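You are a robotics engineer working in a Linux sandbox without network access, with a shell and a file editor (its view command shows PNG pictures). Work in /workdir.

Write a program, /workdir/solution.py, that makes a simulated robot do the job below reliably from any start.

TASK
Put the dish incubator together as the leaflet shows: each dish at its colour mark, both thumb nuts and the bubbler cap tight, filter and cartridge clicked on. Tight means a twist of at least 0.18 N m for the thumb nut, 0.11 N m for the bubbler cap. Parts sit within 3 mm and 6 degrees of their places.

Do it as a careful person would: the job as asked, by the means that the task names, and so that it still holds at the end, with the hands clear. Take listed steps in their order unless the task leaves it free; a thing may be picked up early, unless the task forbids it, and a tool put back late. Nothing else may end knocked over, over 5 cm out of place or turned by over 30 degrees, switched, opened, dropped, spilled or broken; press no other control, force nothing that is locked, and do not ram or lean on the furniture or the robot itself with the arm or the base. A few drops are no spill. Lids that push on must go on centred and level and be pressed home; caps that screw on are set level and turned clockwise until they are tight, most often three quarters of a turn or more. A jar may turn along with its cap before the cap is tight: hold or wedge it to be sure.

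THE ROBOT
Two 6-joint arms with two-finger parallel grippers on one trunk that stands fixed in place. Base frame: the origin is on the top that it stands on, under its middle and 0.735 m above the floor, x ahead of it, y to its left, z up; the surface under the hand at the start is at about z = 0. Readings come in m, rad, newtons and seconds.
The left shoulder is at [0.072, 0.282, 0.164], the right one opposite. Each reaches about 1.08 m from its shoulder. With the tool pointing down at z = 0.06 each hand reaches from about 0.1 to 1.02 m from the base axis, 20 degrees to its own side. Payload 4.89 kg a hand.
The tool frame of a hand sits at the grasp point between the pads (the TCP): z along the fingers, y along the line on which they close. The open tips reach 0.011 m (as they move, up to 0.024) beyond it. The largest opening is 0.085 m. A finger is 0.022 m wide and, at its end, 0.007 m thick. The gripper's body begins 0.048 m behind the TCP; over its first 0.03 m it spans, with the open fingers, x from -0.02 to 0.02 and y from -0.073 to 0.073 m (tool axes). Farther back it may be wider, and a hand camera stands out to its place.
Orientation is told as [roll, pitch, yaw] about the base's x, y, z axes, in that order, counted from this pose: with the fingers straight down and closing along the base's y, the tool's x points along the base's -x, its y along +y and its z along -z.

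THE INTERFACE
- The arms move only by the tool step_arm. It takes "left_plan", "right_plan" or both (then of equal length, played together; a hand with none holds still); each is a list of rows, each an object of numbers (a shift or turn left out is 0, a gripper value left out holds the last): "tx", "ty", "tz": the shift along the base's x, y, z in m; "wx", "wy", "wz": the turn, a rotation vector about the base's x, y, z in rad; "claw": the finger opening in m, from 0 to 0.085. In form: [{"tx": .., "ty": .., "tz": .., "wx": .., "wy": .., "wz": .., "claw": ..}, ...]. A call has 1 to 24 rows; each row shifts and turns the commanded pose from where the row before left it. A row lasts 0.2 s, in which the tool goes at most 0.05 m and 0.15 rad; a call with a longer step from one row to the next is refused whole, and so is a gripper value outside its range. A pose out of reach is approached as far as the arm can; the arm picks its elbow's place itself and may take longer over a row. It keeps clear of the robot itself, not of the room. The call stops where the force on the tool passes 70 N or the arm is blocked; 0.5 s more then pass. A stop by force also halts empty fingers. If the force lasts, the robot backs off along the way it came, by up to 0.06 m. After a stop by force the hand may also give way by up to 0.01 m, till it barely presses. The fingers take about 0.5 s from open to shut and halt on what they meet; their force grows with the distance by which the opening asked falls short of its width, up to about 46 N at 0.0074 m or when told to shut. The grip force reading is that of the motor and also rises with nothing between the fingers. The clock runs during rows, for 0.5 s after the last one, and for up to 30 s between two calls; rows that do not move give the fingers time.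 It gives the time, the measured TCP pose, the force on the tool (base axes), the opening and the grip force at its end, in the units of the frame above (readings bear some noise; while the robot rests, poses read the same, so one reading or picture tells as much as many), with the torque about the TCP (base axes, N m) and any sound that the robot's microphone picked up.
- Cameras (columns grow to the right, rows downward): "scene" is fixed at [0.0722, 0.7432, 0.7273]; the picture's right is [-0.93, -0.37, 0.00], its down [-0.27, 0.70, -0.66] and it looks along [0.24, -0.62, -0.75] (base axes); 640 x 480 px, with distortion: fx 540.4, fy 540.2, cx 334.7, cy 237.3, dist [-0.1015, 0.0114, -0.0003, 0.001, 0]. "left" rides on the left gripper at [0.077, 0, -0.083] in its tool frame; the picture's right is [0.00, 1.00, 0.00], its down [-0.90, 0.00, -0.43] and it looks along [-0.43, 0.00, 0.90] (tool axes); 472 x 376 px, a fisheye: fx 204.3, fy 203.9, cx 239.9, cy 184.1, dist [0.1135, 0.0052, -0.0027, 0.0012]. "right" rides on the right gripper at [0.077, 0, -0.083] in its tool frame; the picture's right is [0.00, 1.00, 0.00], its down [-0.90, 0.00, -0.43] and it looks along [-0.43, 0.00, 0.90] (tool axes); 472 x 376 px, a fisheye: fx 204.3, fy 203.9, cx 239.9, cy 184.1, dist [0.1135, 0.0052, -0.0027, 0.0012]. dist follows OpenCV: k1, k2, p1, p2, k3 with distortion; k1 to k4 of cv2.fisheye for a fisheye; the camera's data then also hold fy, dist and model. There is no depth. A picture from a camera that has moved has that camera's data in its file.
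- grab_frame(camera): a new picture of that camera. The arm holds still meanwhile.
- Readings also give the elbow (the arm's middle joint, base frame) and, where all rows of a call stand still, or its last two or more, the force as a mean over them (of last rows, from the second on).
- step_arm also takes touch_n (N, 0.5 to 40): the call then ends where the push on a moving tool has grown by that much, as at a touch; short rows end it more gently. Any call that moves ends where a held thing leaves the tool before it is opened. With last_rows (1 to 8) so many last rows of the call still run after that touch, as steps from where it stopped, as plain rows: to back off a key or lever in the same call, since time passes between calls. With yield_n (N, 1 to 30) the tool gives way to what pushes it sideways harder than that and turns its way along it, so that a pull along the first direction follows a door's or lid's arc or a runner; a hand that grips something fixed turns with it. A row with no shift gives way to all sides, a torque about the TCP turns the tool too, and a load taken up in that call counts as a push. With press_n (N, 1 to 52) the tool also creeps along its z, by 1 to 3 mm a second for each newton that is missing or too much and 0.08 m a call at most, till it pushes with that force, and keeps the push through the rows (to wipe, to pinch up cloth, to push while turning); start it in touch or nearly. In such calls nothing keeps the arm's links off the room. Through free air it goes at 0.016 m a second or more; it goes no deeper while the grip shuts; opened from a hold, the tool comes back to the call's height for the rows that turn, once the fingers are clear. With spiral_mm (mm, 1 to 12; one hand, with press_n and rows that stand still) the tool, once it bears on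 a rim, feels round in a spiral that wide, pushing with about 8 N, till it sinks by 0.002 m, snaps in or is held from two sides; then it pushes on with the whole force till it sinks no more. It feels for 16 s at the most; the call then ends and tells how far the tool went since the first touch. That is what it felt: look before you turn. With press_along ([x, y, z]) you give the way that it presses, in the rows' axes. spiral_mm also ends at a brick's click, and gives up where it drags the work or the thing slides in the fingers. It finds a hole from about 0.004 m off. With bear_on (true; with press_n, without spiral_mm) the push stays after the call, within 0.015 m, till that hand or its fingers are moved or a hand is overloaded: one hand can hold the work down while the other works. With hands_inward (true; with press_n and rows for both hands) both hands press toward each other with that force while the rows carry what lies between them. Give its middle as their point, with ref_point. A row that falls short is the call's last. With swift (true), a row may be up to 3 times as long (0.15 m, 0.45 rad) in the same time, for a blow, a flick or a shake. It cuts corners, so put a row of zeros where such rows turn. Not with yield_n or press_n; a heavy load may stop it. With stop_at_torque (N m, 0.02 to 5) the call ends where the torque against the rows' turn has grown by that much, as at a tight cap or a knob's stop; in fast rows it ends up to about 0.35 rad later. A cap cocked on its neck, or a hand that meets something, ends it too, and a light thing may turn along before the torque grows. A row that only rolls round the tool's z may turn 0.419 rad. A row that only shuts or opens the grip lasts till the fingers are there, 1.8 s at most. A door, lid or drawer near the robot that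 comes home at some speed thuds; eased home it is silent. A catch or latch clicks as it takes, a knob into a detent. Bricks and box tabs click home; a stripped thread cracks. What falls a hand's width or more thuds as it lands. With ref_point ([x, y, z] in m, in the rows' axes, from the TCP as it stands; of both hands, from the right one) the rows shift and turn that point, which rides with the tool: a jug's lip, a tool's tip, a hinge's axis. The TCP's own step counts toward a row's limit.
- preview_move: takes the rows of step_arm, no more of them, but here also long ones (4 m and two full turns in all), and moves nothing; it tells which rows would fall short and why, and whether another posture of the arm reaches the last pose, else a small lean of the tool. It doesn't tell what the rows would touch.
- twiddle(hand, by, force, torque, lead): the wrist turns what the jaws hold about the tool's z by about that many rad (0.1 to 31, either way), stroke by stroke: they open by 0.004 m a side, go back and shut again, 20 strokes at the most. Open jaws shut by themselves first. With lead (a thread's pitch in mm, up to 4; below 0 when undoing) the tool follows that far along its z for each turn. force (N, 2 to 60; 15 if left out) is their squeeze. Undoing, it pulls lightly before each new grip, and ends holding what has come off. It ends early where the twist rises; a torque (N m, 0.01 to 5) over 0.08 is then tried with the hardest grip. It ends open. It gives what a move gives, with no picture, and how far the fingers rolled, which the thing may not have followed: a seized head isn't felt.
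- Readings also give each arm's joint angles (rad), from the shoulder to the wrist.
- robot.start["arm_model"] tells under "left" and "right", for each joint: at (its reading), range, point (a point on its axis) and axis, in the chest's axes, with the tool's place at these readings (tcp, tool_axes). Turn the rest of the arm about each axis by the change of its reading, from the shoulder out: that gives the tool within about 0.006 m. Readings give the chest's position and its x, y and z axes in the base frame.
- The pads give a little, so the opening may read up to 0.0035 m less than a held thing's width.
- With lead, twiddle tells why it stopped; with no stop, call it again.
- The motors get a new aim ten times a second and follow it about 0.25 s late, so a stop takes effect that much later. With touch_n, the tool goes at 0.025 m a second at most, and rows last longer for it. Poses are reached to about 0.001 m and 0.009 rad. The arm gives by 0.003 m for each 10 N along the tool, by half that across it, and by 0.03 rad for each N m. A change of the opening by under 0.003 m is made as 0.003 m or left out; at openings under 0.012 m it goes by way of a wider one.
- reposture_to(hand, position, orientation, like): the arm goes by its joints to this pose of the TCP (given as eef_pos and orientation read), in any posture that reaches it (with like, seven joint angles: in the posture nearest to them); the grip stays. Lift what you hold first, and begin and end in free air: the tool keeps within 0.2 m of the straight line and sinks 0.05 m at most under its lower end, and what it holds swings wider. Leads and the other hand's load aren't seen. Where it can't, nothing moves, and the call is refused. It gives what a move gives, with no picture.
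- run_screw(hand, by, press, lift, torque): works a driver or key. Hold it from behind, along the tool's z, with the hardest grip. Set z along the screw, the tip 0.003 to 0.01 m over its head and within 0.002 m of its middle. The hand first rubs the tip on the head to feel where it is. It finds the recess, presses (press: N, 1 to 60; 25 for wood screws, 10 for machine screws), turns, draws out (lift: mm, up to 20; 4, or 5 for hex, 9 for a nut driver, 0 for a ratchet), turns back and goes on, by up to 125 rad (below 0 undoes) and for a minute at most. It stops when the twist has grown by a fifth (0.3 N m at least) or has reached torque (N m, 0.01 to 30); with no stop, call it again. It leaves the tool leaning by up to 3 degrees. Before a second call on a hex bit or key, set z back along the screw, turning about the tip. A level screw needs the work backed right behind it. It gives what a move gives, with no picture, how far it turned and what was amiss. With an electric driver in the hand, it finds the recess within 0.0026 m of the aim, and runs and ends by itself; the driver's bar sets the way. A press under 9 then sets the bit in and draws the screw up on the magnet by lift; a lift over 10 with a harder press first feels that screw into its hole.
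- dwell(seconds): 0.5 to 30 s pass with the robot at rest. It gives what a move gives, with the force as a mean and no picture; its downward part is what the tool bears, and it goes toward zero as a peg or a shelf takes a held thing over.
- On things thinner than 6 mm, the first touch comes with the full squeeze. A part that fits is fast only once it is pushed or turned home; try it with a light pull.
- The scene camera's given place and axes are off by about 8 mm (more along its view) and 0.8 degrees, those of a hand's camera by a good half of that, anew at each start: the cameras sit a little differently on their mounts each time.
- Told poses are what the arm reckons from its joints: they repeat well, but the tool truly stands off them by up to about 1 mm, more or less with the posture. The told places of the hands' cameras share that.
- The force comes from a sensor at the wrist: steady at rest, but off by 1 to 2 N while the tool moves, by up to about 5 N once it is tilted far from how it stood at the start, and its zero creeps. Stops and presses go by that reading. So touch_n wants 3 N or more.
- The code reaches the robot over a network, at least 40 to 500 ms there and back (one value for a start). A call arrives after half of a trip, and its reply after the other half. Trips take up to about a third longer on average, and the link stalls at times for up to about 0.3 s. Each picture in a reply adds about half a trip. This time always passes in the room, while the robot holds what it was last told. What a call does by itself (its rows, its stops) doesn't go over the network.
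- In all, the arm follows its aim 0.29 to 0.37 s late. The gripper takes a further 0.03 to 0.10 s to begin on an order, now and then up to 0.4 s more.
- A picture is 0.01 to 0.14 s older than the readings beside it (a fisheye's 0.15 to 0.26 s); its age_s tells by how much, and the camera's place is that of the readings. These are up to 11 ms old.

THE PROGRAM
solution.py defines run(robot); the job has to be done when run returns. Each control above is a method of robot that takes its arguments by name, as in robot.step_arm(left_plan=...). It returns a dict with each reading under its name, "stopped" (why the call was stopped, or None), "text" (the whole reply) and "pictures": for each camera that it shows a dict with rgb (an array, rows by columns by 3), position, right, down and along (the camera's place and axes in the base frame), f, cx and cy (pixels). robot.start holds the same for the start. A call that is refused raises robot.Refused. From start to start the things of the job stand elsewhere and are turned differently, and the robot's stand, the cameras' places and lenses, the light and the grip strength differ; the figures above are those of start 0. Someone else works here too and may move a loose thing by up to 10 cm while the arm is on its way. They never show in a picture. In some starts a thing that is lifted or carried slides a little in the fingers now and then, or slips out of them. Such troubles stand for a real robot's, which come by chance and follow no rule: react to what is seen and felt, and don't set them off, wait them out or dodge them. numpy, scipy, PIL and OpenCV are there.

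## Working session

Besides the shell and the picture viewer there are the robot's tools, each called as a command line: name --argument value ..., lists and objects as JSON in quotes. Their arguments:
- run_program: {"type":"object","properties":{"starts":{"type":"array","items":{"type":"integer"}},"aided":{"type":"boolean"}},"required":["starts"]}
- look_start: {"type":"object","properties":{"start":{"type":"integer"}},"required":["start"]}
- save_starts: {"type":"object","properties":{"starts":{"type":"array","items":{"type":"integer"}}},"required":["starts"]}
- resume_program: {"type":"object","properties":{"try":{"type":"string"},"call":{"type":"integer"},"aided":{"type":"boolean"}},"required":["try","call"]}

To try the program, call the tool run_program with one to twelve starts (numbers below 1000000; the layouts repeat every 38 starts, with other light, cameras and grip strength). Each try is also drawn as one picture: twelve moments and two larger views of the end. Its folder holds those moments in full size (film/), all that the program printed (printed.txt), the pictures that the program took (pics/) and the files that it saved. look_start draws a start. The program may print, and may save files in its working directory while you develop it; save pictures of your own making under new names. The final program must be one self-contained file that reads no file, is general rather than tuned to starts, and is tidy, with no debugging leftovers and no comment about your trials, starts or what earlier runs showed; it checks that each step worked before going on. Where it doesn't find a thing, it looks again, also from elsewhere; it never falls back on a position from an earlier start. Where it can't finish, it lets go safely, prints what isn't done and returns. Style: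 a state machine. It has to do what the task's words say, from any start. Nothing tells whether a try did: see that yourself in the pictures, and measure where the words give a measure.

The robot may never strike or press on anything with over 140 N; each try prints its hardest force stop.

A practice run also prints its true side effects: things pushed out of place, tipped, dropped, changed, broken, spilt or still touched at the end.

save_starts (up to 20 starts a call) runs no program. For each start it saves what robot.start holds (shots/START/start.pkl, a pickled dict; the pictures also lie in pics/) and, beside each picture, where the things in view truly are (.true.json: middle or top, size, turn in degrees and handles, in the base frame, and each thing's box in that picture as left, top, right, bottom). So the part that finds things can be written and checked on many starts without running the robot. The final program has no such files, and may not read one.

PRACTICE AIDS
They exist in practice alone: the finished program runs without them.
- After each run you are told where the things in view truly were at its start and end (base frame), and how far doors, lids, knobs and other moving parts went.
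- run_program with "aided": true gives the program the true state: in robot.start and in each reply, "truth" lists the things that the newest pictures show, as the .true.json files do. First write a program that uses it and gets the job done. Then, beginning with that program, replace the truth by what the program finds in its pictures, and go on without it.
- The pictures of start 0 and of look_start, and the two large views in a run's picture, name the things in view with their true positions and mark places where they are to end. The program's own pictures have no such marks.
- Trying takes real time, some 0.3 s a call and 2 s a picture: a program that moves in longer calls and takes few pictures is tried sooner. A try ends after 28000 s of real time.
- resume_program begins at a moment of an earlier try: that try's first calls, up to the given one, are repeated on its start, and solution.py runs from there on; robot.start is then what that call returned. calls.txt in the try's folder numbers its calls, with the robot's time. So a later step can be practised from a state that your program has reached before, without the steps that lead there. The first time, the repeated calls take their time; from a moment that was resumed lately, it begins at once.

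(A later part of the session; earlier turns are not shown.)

```bash
cd /workdir; sed -n 298,310p src/p5_world.py; sed -n 1,148p src/p6_eyes.py
```

```text
            rotations += [turn(yaw * DEG * Z) @ turn(tip * DEG * X) for yaw in range(0, 360, 45)]
        grid = itertools.product(np.arange(-200, 201, 40) * MM, np.arange(-480, 481, 40) * MM, [0])
        for point in sorted(carry(self.bench, list(grid)), key=lambda point: length(point - near)):
            for rotation in rotations:
                skin = (part.skin - part.middle) @ rotation.T + point
                floors = {self.floor(corner) for corner in skin[::9] + 0.5 * (skin[::9] - point)}
                if len(floors) == 1 and point[0] > 0.15 and length((point - item.key)[:2]) > 0.05:
                    rise = (max(floors) + 1 * MM - skin[:, 2].min()) * Z
                    if self.gaps(skin + rise, others).min() > 0.035:
                        yield rigid(point + rise - rotation @ part.middle, rotation)


# ---------------------------------------------------------------- finding things

CAMERA_SIGMA = [4 * MM] * 3 + [0.7 * DEG] * 3 + [0.004, 0.006, 0.006]
SIGHT, NEAR = 0.55, 0.29
LEAST_MERIT = 0.38


def on_the_flat(shift, swing):
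    """A fit's sigma for something that stands level at a known height."""
    return [shift, shift, 1e-5, 1e-5, 1e-5, swing]


def loosely(shift, rise, swing):
    """A fit's sigma for something that may be tipped."""
    return [shift, shift, rise, swing, swing, swing]


class Plan:
    """A picture laid flat on a level plane under the camera."""

    def __init__(self, view, height, cell, half_size):
        steps = np.arange(-half_size, half_size, cell)
        x, y = np.meshgrid(view.eye[0] + steps, view.eye[1] + steps, indexing="ij")
        self.view, self.cell, self.points = view, cell, np.dstack([x, y, np.full(x.shape, height)])
        self.pixels = view.project(self.points)
        self.colours, self.inside = view.colours(self.pixels), view.in_frame(self.pixels)

    def painted(self, paint):
        return self.inside & (likeness(paint, self.colours) > 0.5)

    def blobs(self, mask, least, most):
        """The pixels at the middles of patches whose largest inner circle has a radius in this range."""
        filled = np.zeros(mask.shape, np.uint8)
        outlines, _ = cv2.findContours(mask.astype(np.uint8), cv2.RETR_LIST, cv2.CHAIN_APPROX_NONE)
        for outline in outlines:
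            if cv2.contourArea(outline) < (4 * most / self.cell) ** 2:
                cv2.drawContours(filled, [outline], 0, 1, cv2.FILLED)
        depth = cv2.distanceTransform(filled, cv2.DIST_L2, 5) * self.cell
        count, labels = cv2.connectedComponents((depth > least).astype(np.uint8))
        patches = [np.nonzero(labels == label) for label in range(1, count)]
        return [self.pixels[patch].mean(0) for patch in patches if depth[patch].max() < most]

    def rings(self, radius):
        """The pixels at the middles of bright rings round a darker hole."""
        bright, size = self.colours.min(-1), round(radius / self.cell)
        kernel = cv2.circle(np.zeros((2 * size + 1,) * 2, np.uint8), (size, size), size, 1)
        hole = cv2.blur(bright, (size, size))
        return self.blobs(cv2.erode(bright, kernel) > 1.12 * hole + 0.02, 0, radius)

    def windows(self, paint, radius):
        """The pixels at the middles of round gaps of about this radius in a paint."""
        count, labels = cv2.connectedComponents((~self.painted(paint)).astype(np.uint8))
        shares = np.bincount(labels.ravel()) * self.cell ** 2 / (np.pi * radius ** 2)
        return [self.pixels[labels == label].mean(0) for label in range(1, count) if 0.5 < shares[label] < 2.5]

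    def unlike_the_ground(self, bench):
        """Where the picture is bluer than the table, and where it is paler than the board."""
        below = self.view.at_height(self.pixels, BOARD_TOP)
        off_board = BOARD.distance(carry(inverse(bench), below)) > 3 * MM
        shade, board = self.colours[..., 0], (~off_board & self.painted("board")).astype(np.float32)
        window = (round(0.14 / self.cell),) * 2
        paler = shade * cv2.blur(board, window) > 1.16 * cv2.blur(shade * board, window)
        return off_board & self.painted("water"), ~off_board & self.painted("glass") & paler


def attitudes(part, tips):
    """Rotations in which a part may be found, tipped by these angles."""
    for tip in tips:
        yaws = range(0, 360, 20) if tip else range(0, 360 // part.sides, 15) if part.sides else [0]
        yield from (turn(yaw * DEG * Z) @ turn(tip * X) for yaw in yaws)


class Eyes:
    """Keeps the world in step with the pictures."""

    def __init__(self, world):
        self.world = world
        self.marks = {}

    def face(self):
        """The flat features on the incubator's top."""
        return [MAT, *(Solid(colour, (3, 18), -0.02, 0, place) for colour, place in self.marks.items())]

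    def landmarks(self):
        """What the incubator is known by, and the least quality of a true fit.

        The cover's walls blur the edges of the mat, so the dishes stand in for it once they are set.
        """
        world = self.world
        dishes = [item for item in world.items if item.seated and item.part in DISHES.values()]
        if len(dishes) < len(DISHES):
            return [*self.face(), *([RING] if self.marks else [])], 0.3
        lids = [dish.part.shown[0].moved(carry(inverse(world.base), dish.key)) for dish in dishes]
        return [*self.face()[1:], RING, *lids], 0.15

    def screens(self, without=None):
        """The solids that may hide something or be its backdrop."""
        world = self.world
        things = [(item.part.shown, item.pose) for item in world.items if item is not without]
        things += [([*BASE.solids, MAT], world.base), ([HOLDER, BOARD], world.bench),
                   (LEAFLET.solids, world.leaflet)]
        return [(solid, pose) for solids, pose in things for solid in solids if solid.paint not in CLEAR_PAINTS]

    @staticmethod
    def base_guesses(view):
        """Poses at which a plan of the picture looks like the white housing with its dark mat."""
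        plan = Plan(view, BASE_TOP, 6 * MM, 0.75)
        seen = view.sees(plan.points.reshape(-1, 3)).reshape(plan.points.shape[:2])
        shades = np.where(seen, plan.colours.min(-1), 0.5).astype(np.float32)
        steps = np.arange(-30, 31) * plan.cell
        patch, guesses = np.array(list(itertools.product(steps, steps, [-0.01 * MM]))), []
        for yaw in np.arange(0, 360, 5) * DEG:
            local = patch @ turn(yaw * Z)
            outside = HOUSING.distance(local - MM * Z)
            shade = np.where(MAT.distance(local) <= 0, 0.15, np.where(outside <= 0, 1.0, 0.5))
            shade, mask = (image.reshape(61, 61).astype(np.float32) for image in (shade, outside < 20 * MM))
            match = np.nan_to_num(cv2.matchTemplate(shades, shade, cv2.TM_CCOEFF_NORMED, mask=mask), posinf=0)
            row, column = np.unravel_index(match.argmax(), match.shape)
            guesses.append((match.max(), rigid(plan.points[row + 30, column + 30], turn(yaw * Z))))
        return [pose for score, pose in sorted(guesses, key=lambda guess: -guess[0])[:3] if score > 0.55]

    def find_base(self, views, near=None):
        """Search the views for the incubator, anywhere or near a pose. Returns its pose, or None."""
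        best, (solids, best_quality) = None, self.landmarks()
        for view in views:
            for guess in self.base_guesses(view):
                if near is not None and not np.allclose(guess, near, atol=(0.7, 0.7, 0.7, 0.12)):
                    continue
                reach = max(3, 12 * MM * view.focal[0] / length(view.eye - guess[:3, 3]))
                pose, quality = fit(solids, guess, [view], on_the_flat(10 * MM, 5 * DEG), np.geomspace(reach, 1.5, 5))
                if quality > best_quality:
                    best, best_quality = pose, quality
        return best

    def read_marks(self, views):
        """Learn which colour stands at which mark. Returns whether all four were clear."""
        votes = np.zeros((4, 4))
        for view, (row, place) in itertools.product(views, enumerate(MARK_PLACES)):
            strip = carry(self.world.on_base(place), np.outer(spread(14 * MM, 4 * MM), Y))
            strip = strip[view.sees(strip, self.screens())]
            if len(strip):
                votes[row] += [view.paint_at(colour, strip).sum() for colour in COLOURS]
        order = max(itertools.permutations(range(4)), key=lambda order: votes[range(4), order].sum())
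        self.marks = {COLOURS[index]: place for index, place in zip(order, MARK_PLACES)}
        return (votes[range(4), order] > 0.6 * votes.sum(1) + 2).all()
```

```bash
cd /workdir; cat src/p4_arms.py src/p2_models.py
```

```text
# ---------------------------------------------------------------- the arms

MOST_ROWS = 24
HOVER = 0.06


class Trouble(Exception):
    """A step did not go as it should; it may be tried again."""


def beads(start, end, radius, count):
    """A link as a row of spheres: x, y, z and radius."""
    return np.c_[np.linspace(start, end, count), np.full(count, radius)]


def gap_between(first, second):
    return (length(first[:, None, :3] - second[None, :, :3]) - first[:, 3:] - second[:, 3]).min()


def line(start, goal, step=0.045):
    """Poses one row apart on the straight way from start to goal, without start."""
    shift, swing = goal[:3, 3] - start[:3, 3], rotvec(goal[:3, :3] @ start[:3, :3].T)
    count = int(max(length(shift) / step, length(swing) / 0.14)) + 1
    return [rigid(start[:3, 3] + share * shift, turn(share * swing) @ start[:3, :3])
            for share in np.arange(1, count + 1) / count]


def rows_through(poses):
    steps = [np.r_[after[:3, 3] - before[:3, 3], rotvec(after[:3, :3] @ before[:3, :3].T)]
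             for before, after in zip(poses, poses[1:])]
    return [dict(zip(("tx", "ty", "tz", "wx", "wy", "wz"), step.tolist())) for step in steps]


class Link:
    """The robot and its latest readings."""

    def __init__(self, robot):
        self.robot, self.reading, self.sounds = robot, dict(robot.start), ""

    def call(self, control, **arguments):
        try:
            reply = getattr(self.robot, control)(**arguments)
        except self.robot.Refused as refusal:
            raise Trouble(f"{control} was refused: {refusal}") from refusal
        self.reading.update(reply)
        self.sounds += str(reply.get("heard", ""))
        return reply


class Arm:
    """One arm: its geometry, its readings and its moves."""

    UPPER, FORE, SIDESTEP, WRIST, HAND = 0.425, 0.392, 0.134, 0.1, 0.242
    ROLL_LIMIT, ELBOW_ROOM, GIVE = 2.85, 0.31, 0.3 * MM

    def __init__(self, link, side):
        self.link, self.side = link, side
        self.mirror = -1 if side == "left" else 1
        self.shoulder = np.add(link.robot.start["arm_model"][side]["point"][0], link.reading["chest position"])
        self.camera = Camera()
        self.rest = rigid(self.shoulder + (0.27, 0.2 * self.mirror, 0.456), DOWN)

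    @property
    def pose(self):
        rotation = Rotation.from_euler("xyz", self.read("orientation")).as_matrix()
        return rigid(self.read("eef_pos"), rotation @ DOWN)

    @property
    def opening(self):
        return float(self.read("grip_width"))

    def read(self, name):
        return np.array(self.link.reading[f"{self.side}_{name}"])

    def pan(self, tool):
        """The direction of the arm's plane."""
        wrist = tool[:3, 3] - self.HAND * tool[:3, 2] - self.shoulder
        offset = np.arcsin(min(1, self.SIDESTEP / length(wrist[:2])))
        return np.arctan2(wrist[1], wrist[0]) - self.mirror * offset

    def links(self, tool):
        """Spheres that cover the arm's inner and outer links, and the room left to its limits."""
        pan, along = self.pan(tool), tool[:3, 2]
        out = np.array([np.cos(pan), np.sin(pan), 0])
        across = np.cross(Z, out)
        inward = self.mirror * across
        wrist = tool[:3, 3] - self.HAND * along
        offset = np.cross(along, across)
        knuckle = wrist - self.WRIST * unit(offset)
        span = np.array([(knuckle - self.shoulder) @ out, knuckle[2] - self.shoulder[2]])
        reach = length(span)
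        cosine = (self.UPPER ** 2 + reach ** 2 - self.FORE ** 2) / (2 * self.UPPER * reach)
        rise = np.arctan2(span[1], span[0]) + np.arccos(np.clip(cosine, -1, 1))
        elbow = self.shoulder + self.UPPER * (np.cos(rise) * out + np.sin(rise) * Z)
        step = self.SIDESTEP * inward
        inner = np.vstack([beads(self.shoulder * (1, 1, 0), self.shoulder, 0.065, 4),
                           beads(self.shoulder, self.shoulder + 1.1 * step, 0.06, 4),
                           beads(self.shoulder + step, elbow + step, 0.052, 11)])
        outer = np.vstack([beads(elbow + step, elbow, 0.065, 3), beads(elbow, knuckle - step, 0.048, 10),
                           beads(knuckle - step, knuckle - step / 2, 0.066, 2), beads(knuckle, wrist, 0.052, 3),
                           beads(wrist - 0.015 * along, wrist + 0.12 * along, 0.044, 4)])
        roll = angle_between(tool[:3, 0], -unit(offset))
        room = min(reach - 0.157, 0.8 - reach, span[0] - 0.02, length(offset) - 0.4, (self.ROLL_LIMIT - roll) / 4,
                   (0.75 - unit(offset)[2]) / 4)
        return inner, outer, room

    def sweep(self, start, goal, elbow_room=ELBOW_ROOM):
        """A way across that stays clear of the arm's own foot and keeps the wrist's roll in range."""
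        def angles(tool):
            yaw, lean = yaw_and_lean(tool)
            return np.r_[self.pan(tool) + wrap(yaw - self.pan(tool)), lean]

        def pushed_out(position):
            offset = (position - self.shoulder) * (1, 1, 0)
            return position + unit(offset) * max(0, elbow_room - length(offset))

        first, last = angles(start), angles(goal)
        here, there = pushed_out(start[:3, 3]), pushed_out(goal[:3, 3])
        count = int(max(length(there - here) / 0.04, length(last - first) / 0.13)) + 1
        corners = [start]
        for share in np.arange(count + 1) / count:
            between = first + share * (last - first)
            corners.append(rigid(pushed_out(here + share * (there - here)), attitude(between[0], between[1:])))
        corners.append(goal)
        return [pose for before, after in zip(corners, corners[1:]) if not np.allclose(before, after)
                for pose in line(before, after)]

    def reaches(self, way):
        """Ask the robot whether it can follow this way."""
        poses = [self.pose, *way]
        picks = np.unique(np.linspace(0, len(way), MOST_ROWS + 1).round().astype(int))
        reply = self.link.call("preview_move", **{self.side + "_plan": rows_through([poses[i] for i in picks])})
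        return "fall short" not in reply["text"]

    def step(self, rows, **options):
        """Play rows. Returns why they were stopped, if they were."""
        for first in range(0, len(rows), MOST_ROWS):
            plan = {self.side + "_plan": rows[first:first + MOST_ROWS]}
            stopped = self.link.call("step_arm", **plan, **options)["stopped"]
            if stopped:
                return stopped
        return None

    def follow(self, way):
        """Go through free air, and make sure that the way's end was reached."""
        goal = way[-1]
        for _ in range(3):
            stopped = self.step(rows_through([self.pose, *way]) + [{}])
            miss = length(self.pose[:3, 3] - goal[:3, 3])
            if stopped or miss > 20 * MM:
                break
            if miss < 1.5 * MM:
                return
            way = line(self.pose, goal)
        if stopped or miss > 4 * MM:
            raise Trouble(f"the {self.side} hand did not get where it was sent: {stopped or 'out of reach'}")

    def move(self, goal, step=0.045):
        self.follow(line(self.pose, goal, step))

    def shift_to(self, position):
        self.move(rigid(position, self.pose[:3, :3]))

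    def feel(self, goal, force=4, step=1.2 * MM):
        """Creep toward goal. Returns whether something was touched on the way."""
        return self.step(rows_through([self.pose, *line(self.pose, goal, step)]), touch_n=force) is not None

    def lower(self, goal):
        """Come down between things, and stop at any touch."""
        if self.feel(goal, 6, 4 * MM):
            raise Trouble(f"the {self.side} hand met something on its way down")

    def rise(self, height=HOVER):
        self.move(shifted(self.pose, height * Z), 0.025)

    def press(self, force, rows, **options):
        self.step([{}] * rows, press_n=force, press_along=[0, 0, -1], **options)

    def ease_off(self):
        """Take away the push that a press leaves behind."""
        push = self.read("contact_force")[2]
        if push > 6:
            self.feel(shifted(self.pose, push * self.GIVE * Z), step=0.5 * MM)

    def set_fingers(self, opening):
        if abs(opening - self.opening) > 1.5 * MM:
            self.step([{"claw": float(np.clip(opening, 0, WIDE_OPEN))}, {}, {}])

    def holds(self, handle, within=2.5 * MM):
        return abs(self.opening - handle.width) < within

    def picture(self, other):
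        picture = self.link.call("grab_frame", camera=self.side)["pictures"][self.side]
        body = np.vstack([self.links(self.pose)[0], *other.links(other.pose)[:2]])
        return View(picture, self.camera, self.pose, self.opening, body)


class Thing:
    """Solids that belong together, in a frame at the middle of their underside."""

    def __init__(self, solids):
        self.solids = solids
        self.middle = np.mean([solid.centre for solid in solids], axis=0)
        self.bound = max(length(np.abs(solid.centre - self.middle) + solid.half) for solid in solids)

    def distance(self, points):
        return np.min([solid.distance(points) for solid in self.solids], axis=0)


class Handle:
    """Where a part is taken, given in mm.

    width: its size between the fingers. height: where they take it when it stands, and bite: how
    far their tips go past that. lying: the height at which they take it when it lies, if it can.
    """

    def __init__(self, width, height, bite, lying=0, fragile=False):
        self.width, self.height, self.bite, self.lying = width * MM, height * MM, bite * MM, lying * MM
        self.shut = self.width - 4 * MM if fragile else 0.0

    def hold(self, lean=0.0, tipped=0.0, slide=0.0):
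        """The part's pose in the frame of a tool that takes it across its x, leaning off its axis.

        Slanted pads take a standing part near their lower corners.
        """
        if tipped:
            height, bite = self.lying or self.height, max(self.width / 2 - 3 * MM, 8 * MM)
            slant, side = abs(tipped - abs(lean)), 0
        else:
            height, bite = self.height, self.bite
            slant, side = abs(lean), np.clip(14 * np.sin(lean), -7, 7) * MM
        depth = min((bite - (PAD_HALF_WIDTH - abs(side)) * np.sin(slant)) / np.cos(slant), 14 * MM)
        axes = turn(lean * X) @ np.array([Y, X, -Z]).T
        return inverse(rigid((height + slide) * Z + axes @ (side, 0, depth - tip_reach(self.width)), axes))

    def variants(self, tipped):
        """The leans and slides at which a part that is tipped by this angle may be lifted."""
        if tipped:
            return itertools.product(tipped + np.arange(-45, 46, 15) * DEG, (0, 5 * MM, -5 * MM))
        return itertools.product(np.arange(0, 61, 15) * DEG, (0, 2 * MM))


class Ends(Handle):
    """The two ends of a lying part, as a handle."""

    def __init__(self, width, bite):
        super().__init__(width, width / 2, bite)

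    def hold(self, lean=0.0, tipped=0.0, slide=0.0):
        way = np.copysign(1, lean)
        axes = np.array([-way * X, way * Z, Y]).T
        return inverse(rigid(self.height * Z + (self.bite - tip_reach(self.width)) * Y, axes))

    def variants(self, tipped):
        return [(90 * DEG, 0)]


class Part(Thing):
    """A loose part of the kit. Its first solid is the one that is looked for in pictures.

    sides: how many turns about its axis look alike (0: round). heart: the paint at its middle.
    spares: further handles, by which it can be moved while it lies.
    """

    def __init__(self, name, solids, handle, sides=0, unseen=(), heart=None, spares=()):
        super().__init__([*solids, *unseen])
        self.name, self.shown, self.handle, self.spares, self.sides = name, solids, handle, spares, sides
        self.heart, self.can_lie = heart or solids[0].paint, handle.lying > 0
        self.skins = [solid.skin(max(4 * MM, solid.half.max() / 6)) for solid in self.solids]
        self.skin = np.vstack([points for points, _ in self.skins])

    def likest(self, pose, model):
        """Of the poses in which the part looks as it does at pose, the nearest to model."""
        between = inverse(pose) @ model
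        twist = np.arctan2(between[1, 0] - between[0, 1], between[0, 0] + between[1, 1])
        if self.sides:
            twist -= wrap(twist, 2 * np.pi / self.sides)
        return pose @ rigid(rotation=turn(twist * Z))

    def apart(self, first, second):
        """The distance and the angle between two poses of the part."""
        first, key = self.likest(first, second), self.shown[0].centre
        return length(carry(first, key) - carry(second, key)), length(rotvec(first[:3, :3] @ second[:3, :3].T))


COLOURS = ("red", "green", "blue", "yellow")
PLATE = Part("dish plate", [Solid("yellow", (28, 52), 0, 13, holes=[(18.6, 26, 1), (18.6, -26, 1)])],
             Handle(56, 7, 4.5), sides=2)
DISHES = {colour: Part(colour + " dish", [Solid(colour, 18, 7, 14, holes=[(11, 0, 1)])],
                       Handle(37, 10.5, 4, fragile=True), unseen=[Solid("glass", 17.5, 0, 7)], heart="glass")
          for colour in COLOURS}
COVER = Part("cover", [Solid("blue", (5.2, 25.2), 38, 57.6)],
             Handle(12, 49, 6.5), sides=2, unseen=[Solid("glass", (62, 81), 0, 38)])
NUT = Part("thumb nut", [Solid("black", 12.7, 4, 14, holes=[(3, 0, 1)], sheen=0.26), Solid("black", 7, 0, 4)],
           Handle(25.4, 9, 5, lying=8))
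BOTTLE = Part("bottle", [Solid("white", 12, 54, 68, holes=[(8, 0, 1)]), Solid("glass", (17.1, 17.1), 0, 53.5),
                         Solid("water", (15.2, 15.2), 2.5, 34.5)],
              Handle(34, 42, 10, lying=38), sides=4, spares=[Handle(34, 18, 10), Ends(68, 11)])
CAP = Part("bubbler cap", [Solid("blue", 17, 35, 53), Solid("white", 4, 53, 63), Solid("white", 2.8, 0, 35)],
           Handle(34, 44, 7, lying=44), spares=[Handle(5.6, 19, 8), Ends(63, 11)])
FILTER = Part("gas filter", [Solid("yellow", 15, 12, 20), Solid("white", 3, 20, 32)],
              Handle(30, 16, 6, lying=16), unseen=[Solid("white", 7, 0, 12)])
CARTRIDGE = Part("cartridge", [Solid("black", 12.9, 12, 50), Solid("green", 12.8, 50, 58),
                               Solid("white", 13, 0, 12, holes=[(4.3, 0, -1)])],
                 Handle(26, 45, 12, lying=41), spares=[Handle(26, 20, 12), Ends(58, 9)])
KIT = [PLATE, PLATE, *DISHES.values(), COVER, NUT, NUT, BOTTLE, CAP, FILTER, CARTRIDGE]

# The incubator's frame lies on its top face: x toward the leaflet, y to the left. Sizes in mm.
BOARD_TOP, BASE_TOP = 8 * MM, 48 * MM
TUBE_PLAY = 3 * MM  # under the tube of a cap that hangs in the holder
PLATE_PLACES = [(0, 93), (0, 7)]
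MARK_PLACES = [(69, 93), (69, 7), (-69, 93), (-69, 7)]
STUD_PLACES = [(44, 50), (-44, 50)]
SOCKET_PLACE, NIPPLE_PLACE, HOLDER_PLACE = (30, -92), (-40, -100), (132, -322)
WELL_OFFSET, WELL_FLOOR = 26, 9
MAT = Solid("mat", (63.9, 82.9), -0.02, 0, (0, 50))
RING = Solid("white", 13.6, -0.02, 0, NIPPLE_PLACE)
BOARD = Solid("board", (155, 380), -48, -40, (72, -2))
HOUSING = Solid("white", (76, 140), -40, -0.1, (0, -2))
HOLDER = Solid("white", 16, -40, -2, HOLDER_PLACE, holes=[(4, 0, 1)])
SOCKET = Solid("white", (22.5, 22.5), 0, 18, SOCKET_PLACE)
STUDS = [Solid("white", 3, 0, 54, place) for place in STUD_PLACES]
PINS = [Solid("white", 4, -40, -31, place) for place in [(100, -257), (33, -324), (-33, -324)]]
TABLE = Solid("white", (2000, 2000), -148, -48)
BENCH = Thing([TABLE, BOARD])
WALLS = Thing([Solid("white", (50, 2000), -50, 1500, (516, 0)), Solid("white", (2000, 50), -50, 1500, (0, -728))])
BASE = Thing([HOUSING, SOCKET, *STUDS, Solid("white", 4, 0, 10, NIPPLE_PLACE)])
FIXTURES = [Thing([HOLDER]), Thing(PINS)]
LEAFLET = Thing([Solid("white", (30, 212), 0, 300, (30, 0))])
LEAFLET_POSE = rigid((245 * MM, 0, -BASE_TOP), turn(27 * DEG * Y))
MAST = Thing([Solid("black", 50, 0, 60), Solid("black", 36, 60, 85), Solid("black", (72, 28), 82, 108, (-30, 0)),
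              Solid("black", 22, 108, 900, (-6, 0))])


# ---------------------------------------------------------------- the hand

WIDE_OPEN = 0.085
DOWN = np.diag([-1.0, 1.0, -1.0])
LENS = np.array([0.077, 0, -0.083])
PAD_HALF_WIDTH = 11 * MM
WRIST_SOLIDS = [Solid("hand", 39, -145, -85), Solid("hand", (19, 18), -113, -76, (82, 0)),
                Solid("hand", (20, 8), -122, -96, (52, 0)), Solid("hand", (15, 20), -114, -76, (-44, 0))]


def tip_reach(opening):
    """How far the finger tips stand beyond the TCP."""
    return np.sqrt(0.0575 ** 2 - (opening / 2 - 0.0056) ** 2) - 0.033


def finger_solids(opening):
    half, tip = opening / 2 / MM, tip_reach(opening) / MM
    solids = [Solid("hand", (20, max(63, half + 31)), -100, min(-48, tip - 62))]
    for side in (-1, 1):
        solids += [Solid("hand", (11.5, 4), tip - 40, tip, (0, side * (half + 4))),
                   Solid("hand", (14, 9), tip - 48, tip - 36, (0, side * (half + 9))),
                   Solid("hand", (19, 16), tip - 64, tip - 45, (0, side * (half + 15)))]
    return solids


@functools.lru_cache(maxsize=None)
def hand_points(opening):
    """Points on the hand's surface, in the tool's frame."""
    solids = finger_solids(opening) + WRIST_SOLIDS
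    points = [solid.skin(np.clip(solid.half.min(), 6 * MM, 12 * MM))[0] for solid in solids]
    corners = np.array(list(itertools.product((-1, 1), repeat=3)))
    return np.vstack(points + [solid.centre + corners * solid.half for solid in solids if not solid.round])


def attitude(yaw, lean=np.zeros(3)):
    """The tool pointing down, turned by yaw and then leaned by a level rotation vector."""
    return turn(lean) @ turn(yaw * Z) @ DOWN


def yaw_and_lean(tool):
    lean = shortest_turn(-Z, tool[:3, 2])
    return heading(turn(-lean) @ tool[:3, :3] @ DOWN), lean
```

```bash
cd /workdir; cat src/p3_vision.py; cat log.py rv.py lg.sh
```

```text
# ---------------------------------------------------------------- pictures

CLEAR_PAINTS = ("glass", "water")
BLENDS_WITH = {"black": ("hand", "mat"), "water": ("board",)}
VIVID_PAINTS = (*COLOURS, "black", "water")


def ramp(value, low, high):
    return np.clip((value - low) / (high - low), 0, 1)


def likeness(paint, colours, sheen=0.0):
    """How far white-balanced colours look like this paint, from 0 to 1. A sheen makes black look grey."""
    red, green, blue = np.moveaxis(colours, -1, 0)
    top, low = colours.max(-1), colours.min(-1)
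    scale = top + 0.06
    if paint == "red":
        return ramp((red - np.maximum(green, blue)) / scale, 0.28, 0.42)
    if paint == "green":
        return ramp((green - np.maximum(red, blue)) / scale, 0.10, 0.22)
    if paint == "blue":
        return ramp((blue - red) / scale, 0.25, 0.40) * ramp((blue - green) / scale, 0.08, 0.18)
    if paint == "yellow":
        return ramp((np.minimum(red, green) - blue) / scale, 0.17, 0.30)
    tint = (blue - red) / scale
    if paint == "black":
        grey = ramp(top, 0.55, 0.42) * ramp((top - low) / scale, 0.13, 0.07)
        shining = ramp(top - sheen, 0.55, 0.42) * ramp((top - low) / scale, 0.07, 0.04)
        return np.maximum.reduce([ramp(top, 0.2, 0.12), grey, shining])
    if paint == "water":
        return ramp(top, 0.3, 0.4) * ramp(tint, 0.05, 0.11) * ramp(tint, 0.45, 0.35)
    if paint == "board":
        return ramp(top, 0.2, 0.3) * ramp(tint, 0.04, 0.09)
    if paint == "mat":
        return ramp(top, 0.62, 0.45) * ramp(top - low, 0.16, 0.09)
    if paint == "white":
        return ramp(top, 0.3, 0.5) * ramp(tint, 0.12, 0.05) * ramp((top - low) / scale, 0.25, 0.15)
    return ramp(top, 0.3, 0.5) * ramp(tint, -0.04, 0.0) * ramp((top - low) / scale, 0.42, 0.32)


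class Camera:
    """What has been learnt about a hand's camera: its mount's error and its white."""

    def __init__(self):
        self.error = np.zeros(9)  # shift, turn, then scale and centre of the lens
        self.white = None


class View:
    """One picture from a hand's camera."""

    def __init__(self, picture, camera, tool, opening, body=np.zeros((0, 4))):
        self.picture, self.camera, self.tool, self.body = picture, camera, tool, body
        axes = np.array([picture["right"], picture["down"], picture["along"]], float).T
        self.told = rigid(picture["position"], turn(rotvec(axes)))
        self.fingers = [(solid, tool) for solid in finger_solids(opening)]
        rgb = np.asarray(picture["rgb"], np.float32)
        if camera.white is None:
            camera.white = self.bench_white(rgb)
        self.image = rgb / camera.white
        self.recalibrate()

    @staticmethod
    def bench_white(rgb):
        pixels = rgb[:len(rgb) // 2].reshape(-1, 3)
        level = pixels.min(1)
        low, high = np.percentile(level, [72, 92])
        return np.median(pixels[(level >= low) & (level <= high)], axis=0).astype(np.float32)

    def recalibrate(self):
        error, picture = self.camera.error, self.picture
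        self.pose = self.told @ rigid(error[:3], turn(error[3:6]))
        self.eye = self.pose[:3, 3]
        self.focal = np.array([picture["f"], picture["fy"]]) * (1 + error[6])
        self.middle = np.array([picture["cx"], picture["cy"]]) - 0.5 + error[7:9] * picture["f"]

    def bend(self, angle):
        return angle * np.polyval([*self.picture["dist"][::-1], 1], angle ** 2)

    def project(self, points):
        local = (points - self.eye) @ self.pose[:3, :3]
        off_axis = length(local[..., :2]) + 1e-12
        bent = self.bend(np.arctan2(off_axis, local[..., 2]))
        return local[..., :2] * (bent / off_axis)[..., None] * self.focal + self.middle

    def ray(self, pixels):
        flat = (pixels - self.middle) / self.focal
        angles = np.linspace(0, 1.4, 200)
        angle = np.interp(length(flat), self.bend(angles), angles)[..., None]
        return np.concatenate([unit(flat) * np.sin(angle), np.cos(angle)], -1) @ self.pose[:3, :3].T

    def at_height(self, pixels, height):
        rays = self.ray(pixels)
        return self.eye + rays * ((height - self.eye[2]) / np.minimum(rays[..., 2:], -0.05))

    def in_frame(self, pixels, margin=4):
        size = np.array(self.image.shape[1::-1])
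        inside = ((pixels > margin) & (pixels < size - 1 - margin)).all(-1)
        return inside & (length(pixels - self.middle) < 0.51 * size[0] - margin)

    def colours(self, pixels):
        grid = pixels.reshape(len(pixels), -1, 2).astype(np.float32)
        sampled = cv2.remap(self.image, grid, None, cv2.INTER_CUBIC, borderMode=cv2.BORDER_REPLICATE)
        return sampled.reshape(*pixels.shape[:-1], 3)

    def paint_at(self, paint, points, sheen=0.0):
        return likeness(paint, self.colours(self.project(points)), sheen)

    def behind(self, points, screens):
        hidden = np.zeros(len(points), bool)
        for solid, pose in screens:
            back = inverse(pose)
            hidden |= solid.hides(carry(back, points), carry(back, self.eye))
        return hidden

    def sees(self, points, screens=()):
        """Which points are in the picture and not behind the fingers or a screen."""
        return self.in_frame(self.project(points)) & ~self.behind(points, [*self.fingers, *screens])

    def blends(self, points, paint, screens):
        """Which points are seen against something of this paint."""
        alike = (paint, *BLENDS_WITH.get(paint, ()))
        backdrop = [screen for screen in [*self.fingers, *screens] if screen[0].paint in alike]
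        return self.behind(2 * points - self.eye, backdrop)

    def off_sight_line(self, points, target):
        """How far points are from the line between the eye and target."""
        way, offsets = target - self.eye, points - self.eye
        return length(offsets - np.clip(offsets @ way / (way @ way), 0, 1)[..., None] * way)

    def may_matter(self, screen, part, pose):
        """Whether a screen may be in front of the part or right behind it."""
        solid, place = screen
        gap = self.off_sight_line(carry(place, solid.centre), 2 * carry(pose, part.middle) - self.eye)
        return gap < 1.5 * part.bound + length(solid.half)

    def shows_robot_at(self, point):
        return (self.off_sight_line(self.body[:, :3], point) < self.body[:, 3]).any()


# ---------------------------------------------------------------- fitting models to pictures

PIXEL_NOISE = 0.8


class Edges:
    """A model's edge points in one view, each matched with an edge of the picture."""

    def __init__(self, solids, pose, view, reach, screens=()):
        eye = carry(inverse(pose), view.eye)
        groups = [solid.edges(eye) for solid in solids]
        owner = np.repeat(np.arange(len(solids)), [len(group) for group in groups])
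        rows = np.vstack(groups)
        lifted = rows[:, :3] + 0.1 * MM * unit(eye - rows[:, :3])
        due = np.where(rows[:, 9], 0.1, np.where(rows[:, 10], 0.7, 1.0))
        for index, solid in enumerate(solids):
            if solid.paint == "glass":
                due[owner == index] *= 0.4
            if solid.paint not in CLEAR_PAINTS:
                due[(owner != index) & solid.hides(lifted, eye)] = 0
        seen = (due > 0) & view.sees(carry(pose, lifted), screens)
        beside = carry(pose, rows[:, :3] + 2 * MM * unit(rows[:, 6:9]))
        for index, solid in enumerate(solids):
            outline = seen & (owner == index) & ~rows[:, 9:].any(1)
            if solid.paint in VIVID_PAINTS and outline.any():
                own = [(other, pose) for other in solids if other is not solid and other.paint == solid.paint]
                due[outline] *= ~view.blends(beside[outline], solid.paint, [*screens, *own])
        seen &= due > 0
        self.view, self.owner, self.local = view, owner[seen], rows[seen, :3]
        self.due, self.due_hidden, self.leak = due[seen], due[~seen].sum(), 0
        self.normal, self.target, self.weight = np.zeros((0, 2)), np.zeros((0, 2)), np.zeros(0)
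        if seen.any():
            self.match(solids, pose, rows[seen], reach)

    def match(self, solids, pose, rows, reach):
        """Search across each edge for the nearest step out of the solid's paint."""
        view = self.view
        pixels = view.project(carry(pose, self.local))
        tangent = unit(view.project(carry(pose, self.local + 0.1 * MM * rows[:, 3:6])) - pixels)
        outward = view.project(carry(pose, self.local + 0.1 * MM * rows[:, 6:9])) - pixels
        normal = tangent[:, ::-1] * (1, -1)
        normal *= np.sign((normal * outward).sum(1) + 1e-12)[:, None]
        pad = 4
        steps = np.arange(-round(2 * reach) - pad, round(2 * reach) + pad + 1) / 2
        line = pixels[:, None] + steps[:, None] * normal[:, None]
        profile = sum(view.colours(line + side * tangent[:, None]) for side in (-0.8, 0, 0.8)) / 3
        slope, level = length(np.gradient(profile ** 2, axis=1)), profile.mean((1, 2))[:, None]
        contrast = np.tanh(length(profile[:, :-2 * pad] - profile[:, 2 * pad:]) / (0.07 + 0.12 * level))
        like = np.zeros_like(slope)
        for index in np.unique(self.owner):
            solid, own = solids[index], self.owner == index
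            sheen = np.clip(np.percentile(profile[own, 0], 75) - 0.38, 0, solid.sheen)
            like[own] = likeness(solid.paint, profile[own], sheen)
            if solid.paint == "water":
                tint = cv2.blur((profile[own, :, 2] - profile[own, :, 0]) / level[own], (5, 1))
                slope[own] = -np.gradient(tint, axis=1)
                contrast[own] = ramp(tint[:, :-2 * pad] - tint[:, 2 * pad:], 0.01, 0.09)
        inner, outer = like[:, :-2 * pad], like[:, 2 * pad:]
        before, peak, after = (slope[:, pad + k:slope.shape[1] - pad + k] for k in (-1, 0, 1))
        crease, hole = rows[:, 9:10] > 0, rows[:, 10:11] > 0
        vivid = np.array([solid.paint in VIVID_PAINTS for solid in solids])[self.owner, None] & ~crease & ~hole
        shade = profile.max(-1)
        more_paint = outer * ramp(shade[:, 2 * pad:] - shade[:, :-2 * pad], 0.25, 0.12)
        merit = contrast * inner * np.where(crease, outer, np.where(vivid, 1 - 0.8 * more_paint, 1 - 0.4 * outer))
        self.leak = (like[:, -1] * ramp(shade[:, -1] - shade[:, 0], 0.25, 0.12)) @ vivid[:, 0]
        merit *= (peak >= before) & (peak > after)
        steps = steps[pad:-pad]
        best = np.arange(len(rows)), (merit * np.exp(-0.5 * (steps / reach) ** 2)).argmax(1)
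        curve = np.minimum(before - 2 * peak + after, -1e-9)[best]
        offset = steps[best[1]] + np.clip(0.25 * (before - after)[best] / curve, -0.25, 0.25)
        self.normal, self.target, self.weight = normal, pixels + offset[:, None] * normal, merit[best]

    def misses(self, pose):
        """Distances in pixels from the model's edge points to their matches."""
        return ((self.view.project(carry(pose, self.local)) - self.target) * self.normal).sum(1)


def solve_step(misses, weight, offset, sigma, scale):
    """One robust Gauss-Newton step on offset, which is expected to be within sigma of zero."""
    now = misses(offset)
    slopes = np.stack([misses(offset + 1e-5 * axis) - now for axis in np.eye(len(offset))], 1) / 1e-5
    weight = weight / (1 + (now / scale) ** 2) / PIXEL_NOISE ** 2
    information = slopes.T @ (slopes * weight[:, None]) + np.diag(sigma ** -2.0)
    return offset - np.linalg.solve(information, slopes.T @ (weight * now) + offset / sigma ** 2)


def fit(solids, pose, views, sigma, reaches=(6, 4, 3, 2, 1.5, 1.5), screens=(), frame=np.eye(3)):
    """Move a model onto its edges in the views. Returns its pose and the share of edges matched.

    sigma tells how sure the given pose is: three shifts and three turns along frame's axes.
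    With nine more values, the error of the views' camera is fitted as well.
    """
    pivot, camera = carry(pose, solids[0].centre), views[0].camera
    known_error = camera.error

    def moved(offset):
        if len(offset) > 6:
            camera.error = known_error + offset[6:]
            for view in views:
                view.recalibrate()
        return rigid(pivot + frame @ offset[:3], turn(frame @ offset[3:6])) @ shifted(pose, -pivot)

    def misses(offset):
        placed = moved(offset)
        return np.concatenate([edges.misses(placed) for edges in found])

    offset = np.zeros(len(sigma))
    for reach in reaches:
        found = [Edges(solids, moved(offset), view, reach, screens) for view in views]
        weight = np.concatenate([edges.weight for edges in found])
        if len(weight) < 8:
            return pose, 0.0
        for scale in (reach / 2, reach / 4):
            offset = solve_step(misses, weight, offset, np.asarray(sigma), scale)
    due, hidden = np.concatenate([edges.due for edges in found]), sum(edges.due_hidden for edges in found)
    matched = due @ (weight * np.exp(-0.5 * (misses(offset) / PIXEL_NOISE) ** 2)) - sum(edges.leak for edges in found)
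    return moved(offset), min(matched / due.sum(), (matched + 0.4 * hidden) / (due.sum() + hidden))


def appearance(part, pose, view, screens):
    """How much of the part's near side is in sight, and how much of that has the part's paints."""
    eye, facing, seen, painted = carry(inverse(pose), view.eye), 0, 1e-9, 0
    for solid, (points, normals) in zip(part.shown, part.skins):
        points = points + 0.1 * MM * normals
        weight = np.maximum((unit(eye - points) * normals).sum(1), 0) ** 2
        for other in part.shown:
            if other is not solid and other.paint != "glass":
                weight[other.hides(points, eye)] = 0
        points = carry(pose, points)
        facing += weight.sum()
        weight *= view.sees(points, screens)
        seen += weight.sum()
        painted += weight @ view.paint_at(solid.paint, points, solid.sheen)
    return seen / facing, painted / seen


# ======== dev logging only
import pickle, time, re
np.set_printoptions(precision=1, suppress=True, linewidth=200)
NAMES={'dish plate':PLATE,'chamber cover':COVER,'thumb nut':NUT,'humidifier bottle':BOTTLE,'bubbler cap':CAP,'gas filter':FILTER,'carbon cartridge':CARTRIDGE,**{c+' culture dish':DISHES[c] for c in COLOURS}}
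_print=print; _log=open('log.txt','w')
def print(*a):
    _print(*a,file=_log,flush=True)
    if re.match(r'[a-z ]+: |Not|All|real|FINAL',str(a[0])) and not str(a[0]).startswith(' '): _print(*a)
class D: seen=[]; n=0; truth=None; job=None; calls=0; state=''; saved=0; t0=time.time()
MOST_TROUBLES=7
def save_state(j):
    w=j.world; its=w.items
    pickle.dump(dict(calls=D.calls,n=D.n,base=w.base,bench=w.bench,shift=w.leaflet_shift,marks=j.eyes.marks,arm=j.arm.side,
        cams=[(a.camera.error,a.camera.white) for a in j.arms],model=j.link.robot.start['arm_model'],
        items=[(i.part.name,i.pose,i.seated) for i in its],steps=[(its.index(s.item) if s.item else None,s.done,s.turns) for s in j.steps]),open('s%03d.pkl'%D.calls,'wb'))
def vs_truth(part,pose):
    best=None
    for t in D.truth or []:
        if NAMES.get(t['name']) is part:
            d=carry(pose,Z*t['size'][2]/2)-np.array(t['centre'])
            if best is None or length(d)<length(best[0]): best=(d,t)
    if best is None: return '-'
    d,t=best
    yaw=wrap(heading(pose)-t['yaw']*DEG,np.pi/2)/DEG if part.sides and t['tilt']<45 else 0
    return 'err%s tilt %d/%d yaw %.0f'%(d/MM,round(tilt(pose)/DEG),t['tilt'],yaw)
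def base_vs_truth(w):
    for t in D.truth or []:
        if 'base' in t['name']: return 'base%s'%((carry(w.base,(0,-.002,0))-t['centre'])[:2]/MM)
    return ''
_call=Link.call
def call(self,control,**a):
    r=_call(self,control,**a); D.calls+=1
    if control=='grab_frame':
        D.truth=r.get('truth'); D.seen=D.seen+(D.truth or [])
    elif control!='preview_move':
        extra=[re.sub('; the commanded pose.*','',l)[:150] for l in r['text'].split('\n') if not l.startswith(('left','right','chest','t:','truth','hardest','stops so','strokes','head pan'))]
        extra=[l for l in extra if 'changed by as much' not in l]
        if extra: print('     .',control,extra,'z %.1f'%(D.job.arm.pose[2,3]/MM))
    return r
Link.call=call
_pic=Arm.picture
def picture(self,other):
    v=_pic(self,other); j=D.job; w=j.world; v.n=D.n
    pic=dict(v.picture); pic['rgb']=cv2.imencode('.png',pic['rgb'])[1]
    parts=[*dict.fromkeys(KIT)]
    pickle.dump(dict(pic=pic,truth=D.truth,tool=v.tool,opening=self.opening,side=self.side,label=D.state,body=v.body,error=self.camera.error,white=self.camera.white,
        base=w.base,bench=w.bench,shift=w.leaflet_shift,marks=j.eyes.marks,items=[(i.part.name,i.pose,i.seated,i.distance,getattr(i.view,'n',None)) for i in w.items],
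        part=j.step and j.step.part.name,hold=j.grasp and j.grasp.hold),open('v%03d.pkl'%D.n,'wb')); D.n+=1
    return v
Arm.picture=picture
def logged(name):
    f=getattr(Job,name)
    def g(self):
        D.job=self; D.state=name; t=time.process_time(); n=D.n
        if name=='choose' and D.calls!=D.saved: D.saved=D.calls; save_state(self)
        try: return f(self)
        finally:
            s,gr,x=self.step,self.grasp,''
            if name=='survey': x='missing %s %s cam %s'%([p.name for p in self.world.missing()],self.eyes.marks,[(a.camera.error[:3]/MM) for a in self.arms])
            if name=='plan' and gr: x='%s lean %.0f/%.0f gap %.1f/%.1f aside %s'%(gr.arm.side,*(length(yaw_and_lean(p.tool)[1])/DEG for p in (gr.pick,gr.place)),gr.pick.gap/MM,gr.place.gap/MM,gr.aside)
            if name=='approach': x=vs_truth(s.part,gr.item.pose)
            if name=='grip': x='w %.1f'%(gr.arm.opening/MM)
            if name=='deliver': x='hold %s %s'%(vs_truth(s.part,gr.arm.pose@gr.hold),base_vs_truth(self.world))
            if name!='choose': print('%-8s %-11s c%d v%d t%.0f r%.0f cpu%.1f'%(name,s and s.part.name,D.calls,n,self.link.reading['t'],time.time()-D.t0,time.process_time()-t),x)
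    setattr(Job,name,g)
for _n in 'survey choose seek inspect plan review approach grip deliver seat put_aside check screw click recover give_up finish'.split(): logged(_n)
_st=Eyes.settle
def settle(self,item,view,sigma,*a):
    p=item.pose; q,m=self.judge(item.part,p,[view],self.screens(item),sigma); r=_st(self,item,view,sigma,*a)
    print('     settle %s m %.2f d%s a%.1f'%(item.part.name,m,(q-p)[:3,3]/MM,item.part.apart(q,p)[1]/DEG),vs_truth(item.part,q),base_vs_truth(self.world)); return r
Eyes.settle=settle
_feel=Arm.feel
def feel(self,goal,force=4,step=1.2*MM):
    r=_feel(self,goal,force,step)
    if D.state=='seat' and force==4: print('     feel',r,(self.pose-D.job.grasp.place.tool)[:3,3]/MM,'F',self.read('contact_force'))
    return r
Arm.feel=feel
_run=run
def run(robot):
    t=time.time(); _run(robot); print('real %.0f s, calls %d, pictures %d'%(time.time()-t,D.calls,D.n))
def verdict():
    j=D.job; T={}
    if D.truth is None or not j.steps: return
    for t in D.seen+j.link.call('grab_frame',camera='scene')['truth']: T[t['name'],tuple(np.round(np.array(t['centre'])/.03))]=t
    T=list(T.values())
    b=[t for t in D.seen if 'base' in t['name']][-1:]
    if not b: return
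    R=turn(Z*heading(j.world.base)); p=np.array(b[0]['centre'])+R@(0,.002,0); p[2]=.048; j.world.base=rigid(p,R); out=[]
    for s in j.steps:
        D.truth=T; r=vs_truth(s.part,s.nominal(j.world)); print('     final',s.part.name,r)
from dev import *
exec(open('/workdir/truthworld.py').read())
np.set_printoptions(precision=1,suppress=True,linewidth=200)
BYNAME={p.name:p for p in KIT}
def rd(r): return glob.glob('/workdir/runs/%s*'%r)[0] if not r.startswith('/') else r
def getview(r,n):
    x=pickle.load(open(rd(r)+'/v%03d.pkl'%n,'rb')); pic=dict(x['pic']); pic['rgb']=cv2.imdecode(pic['rgb'],1)
    c=Camera(); c.error=x['error']; c.white=x['white']; v=View(pic,c,x['tool'],x['opening'],x['body']); v.x=x; v.n=n; v.truth=x['truth']; v.label=x['label']
    return v
def state(r,n):
    """view n and the world as it was just before it"""
    v=getview(r,n); x=v.x; L=fake(0); w=World([Arm(L,'left'),Arm(L,'right')]); w.base,w.bench,w.leaflet_shift=x['base'],x['bench'],x['shift']
    for a in w.arms: L.reading[a.side+'_eef_pos']=a.rest[:3,3]
    e=Eyes(w); e.marks=x['marks']
    for name,pose,seated,dist,vn in x['items']:
        it=Item(BYNAME[name],pose); it.seated=seated; it.distance=dist
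        if vn is not None and dist<NEAR: it.view=getview(r,vn)
        w.items.append(it)
    return v,w,e
def full(v): return np.clip(225*np.maximum(v.image[:,:,::-1],0)**0.8,0,255).astype(np.uint8)[::-1,::-1].copy()
def show(r,ns,cols=3,items=True,out='/workdir/view/a.png'):
    ims=[]
    for n in ns:
        v=getview(r,n); im=cv2.resize(full(v)[::-1,::-1].copy(),None,fx=1.3,fy=1.3,interpolation=cv2.INTER_CUBIC)
        try: its=getview(r,n+1).x['items']
        except Exception: its=v.x['items']
        for name,pose,seated,dist,vn in its if items else []:
            eye=carry(inverse(pose),v.eye)
            for s in BYNAME[name].shown:
                for p in v.project(carry(pose,s.edges(eye)[::2,:3])):
                    if np.abs(p).max()<2000: cv2.circle(im,tuple(int(c) for c in (p+.5)*1.3),0,(255,0,255),-1)
        im=im[::-1,::-1].copy(); cv2.putText(im,'%d %s %s'%(n,v.label,v.x['part']),(5,20),0,.6,(0,0,255),2); ims.append(im)
    while len(ims)%cols: ims.append(ims[0]*0)
    cv2.imwrite(out,np.vstack([np.hstack(ims[i:i+cols]) for i in range(0,len(ims),cols)]))
def vs(part,pose,T):
    best=None
    for t in T or []:
        if NAMES.get(t['name']) is part:
            d=carry(pose,Z*t['size'][2]/2)-np.array(t['centre'])
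            if best is None or length(d)<length(best[0]): best=(d,t)
    if best is None: return '-'
    return 'err%s tilt %d/%d'%(best[0]/MM,round(tilt(pose)/DEG),best[1]['tilt'])
if __name__=='__main__':
    import sys; show(sys.argv[1],[int(a) for a in sys.argv[2:]],cols=min(3,len(sys.argv)-2),items=not os.environ.get('RAW'))
#!/bin/bash
# lg.sh RUN FROMPATTERN [N]
sed -n "/$2/,\$p" /workdir/runs/$1*/log.txt | sed -E 's/ +/ /g; s/ cpu0\.[0-9]//; s/ yaw 0//; s/the (left|right) tool went since the first touch/went/; s/fingers rolled/rolled/' | head -${3:-200} | cut -c1-${4:-200}
```

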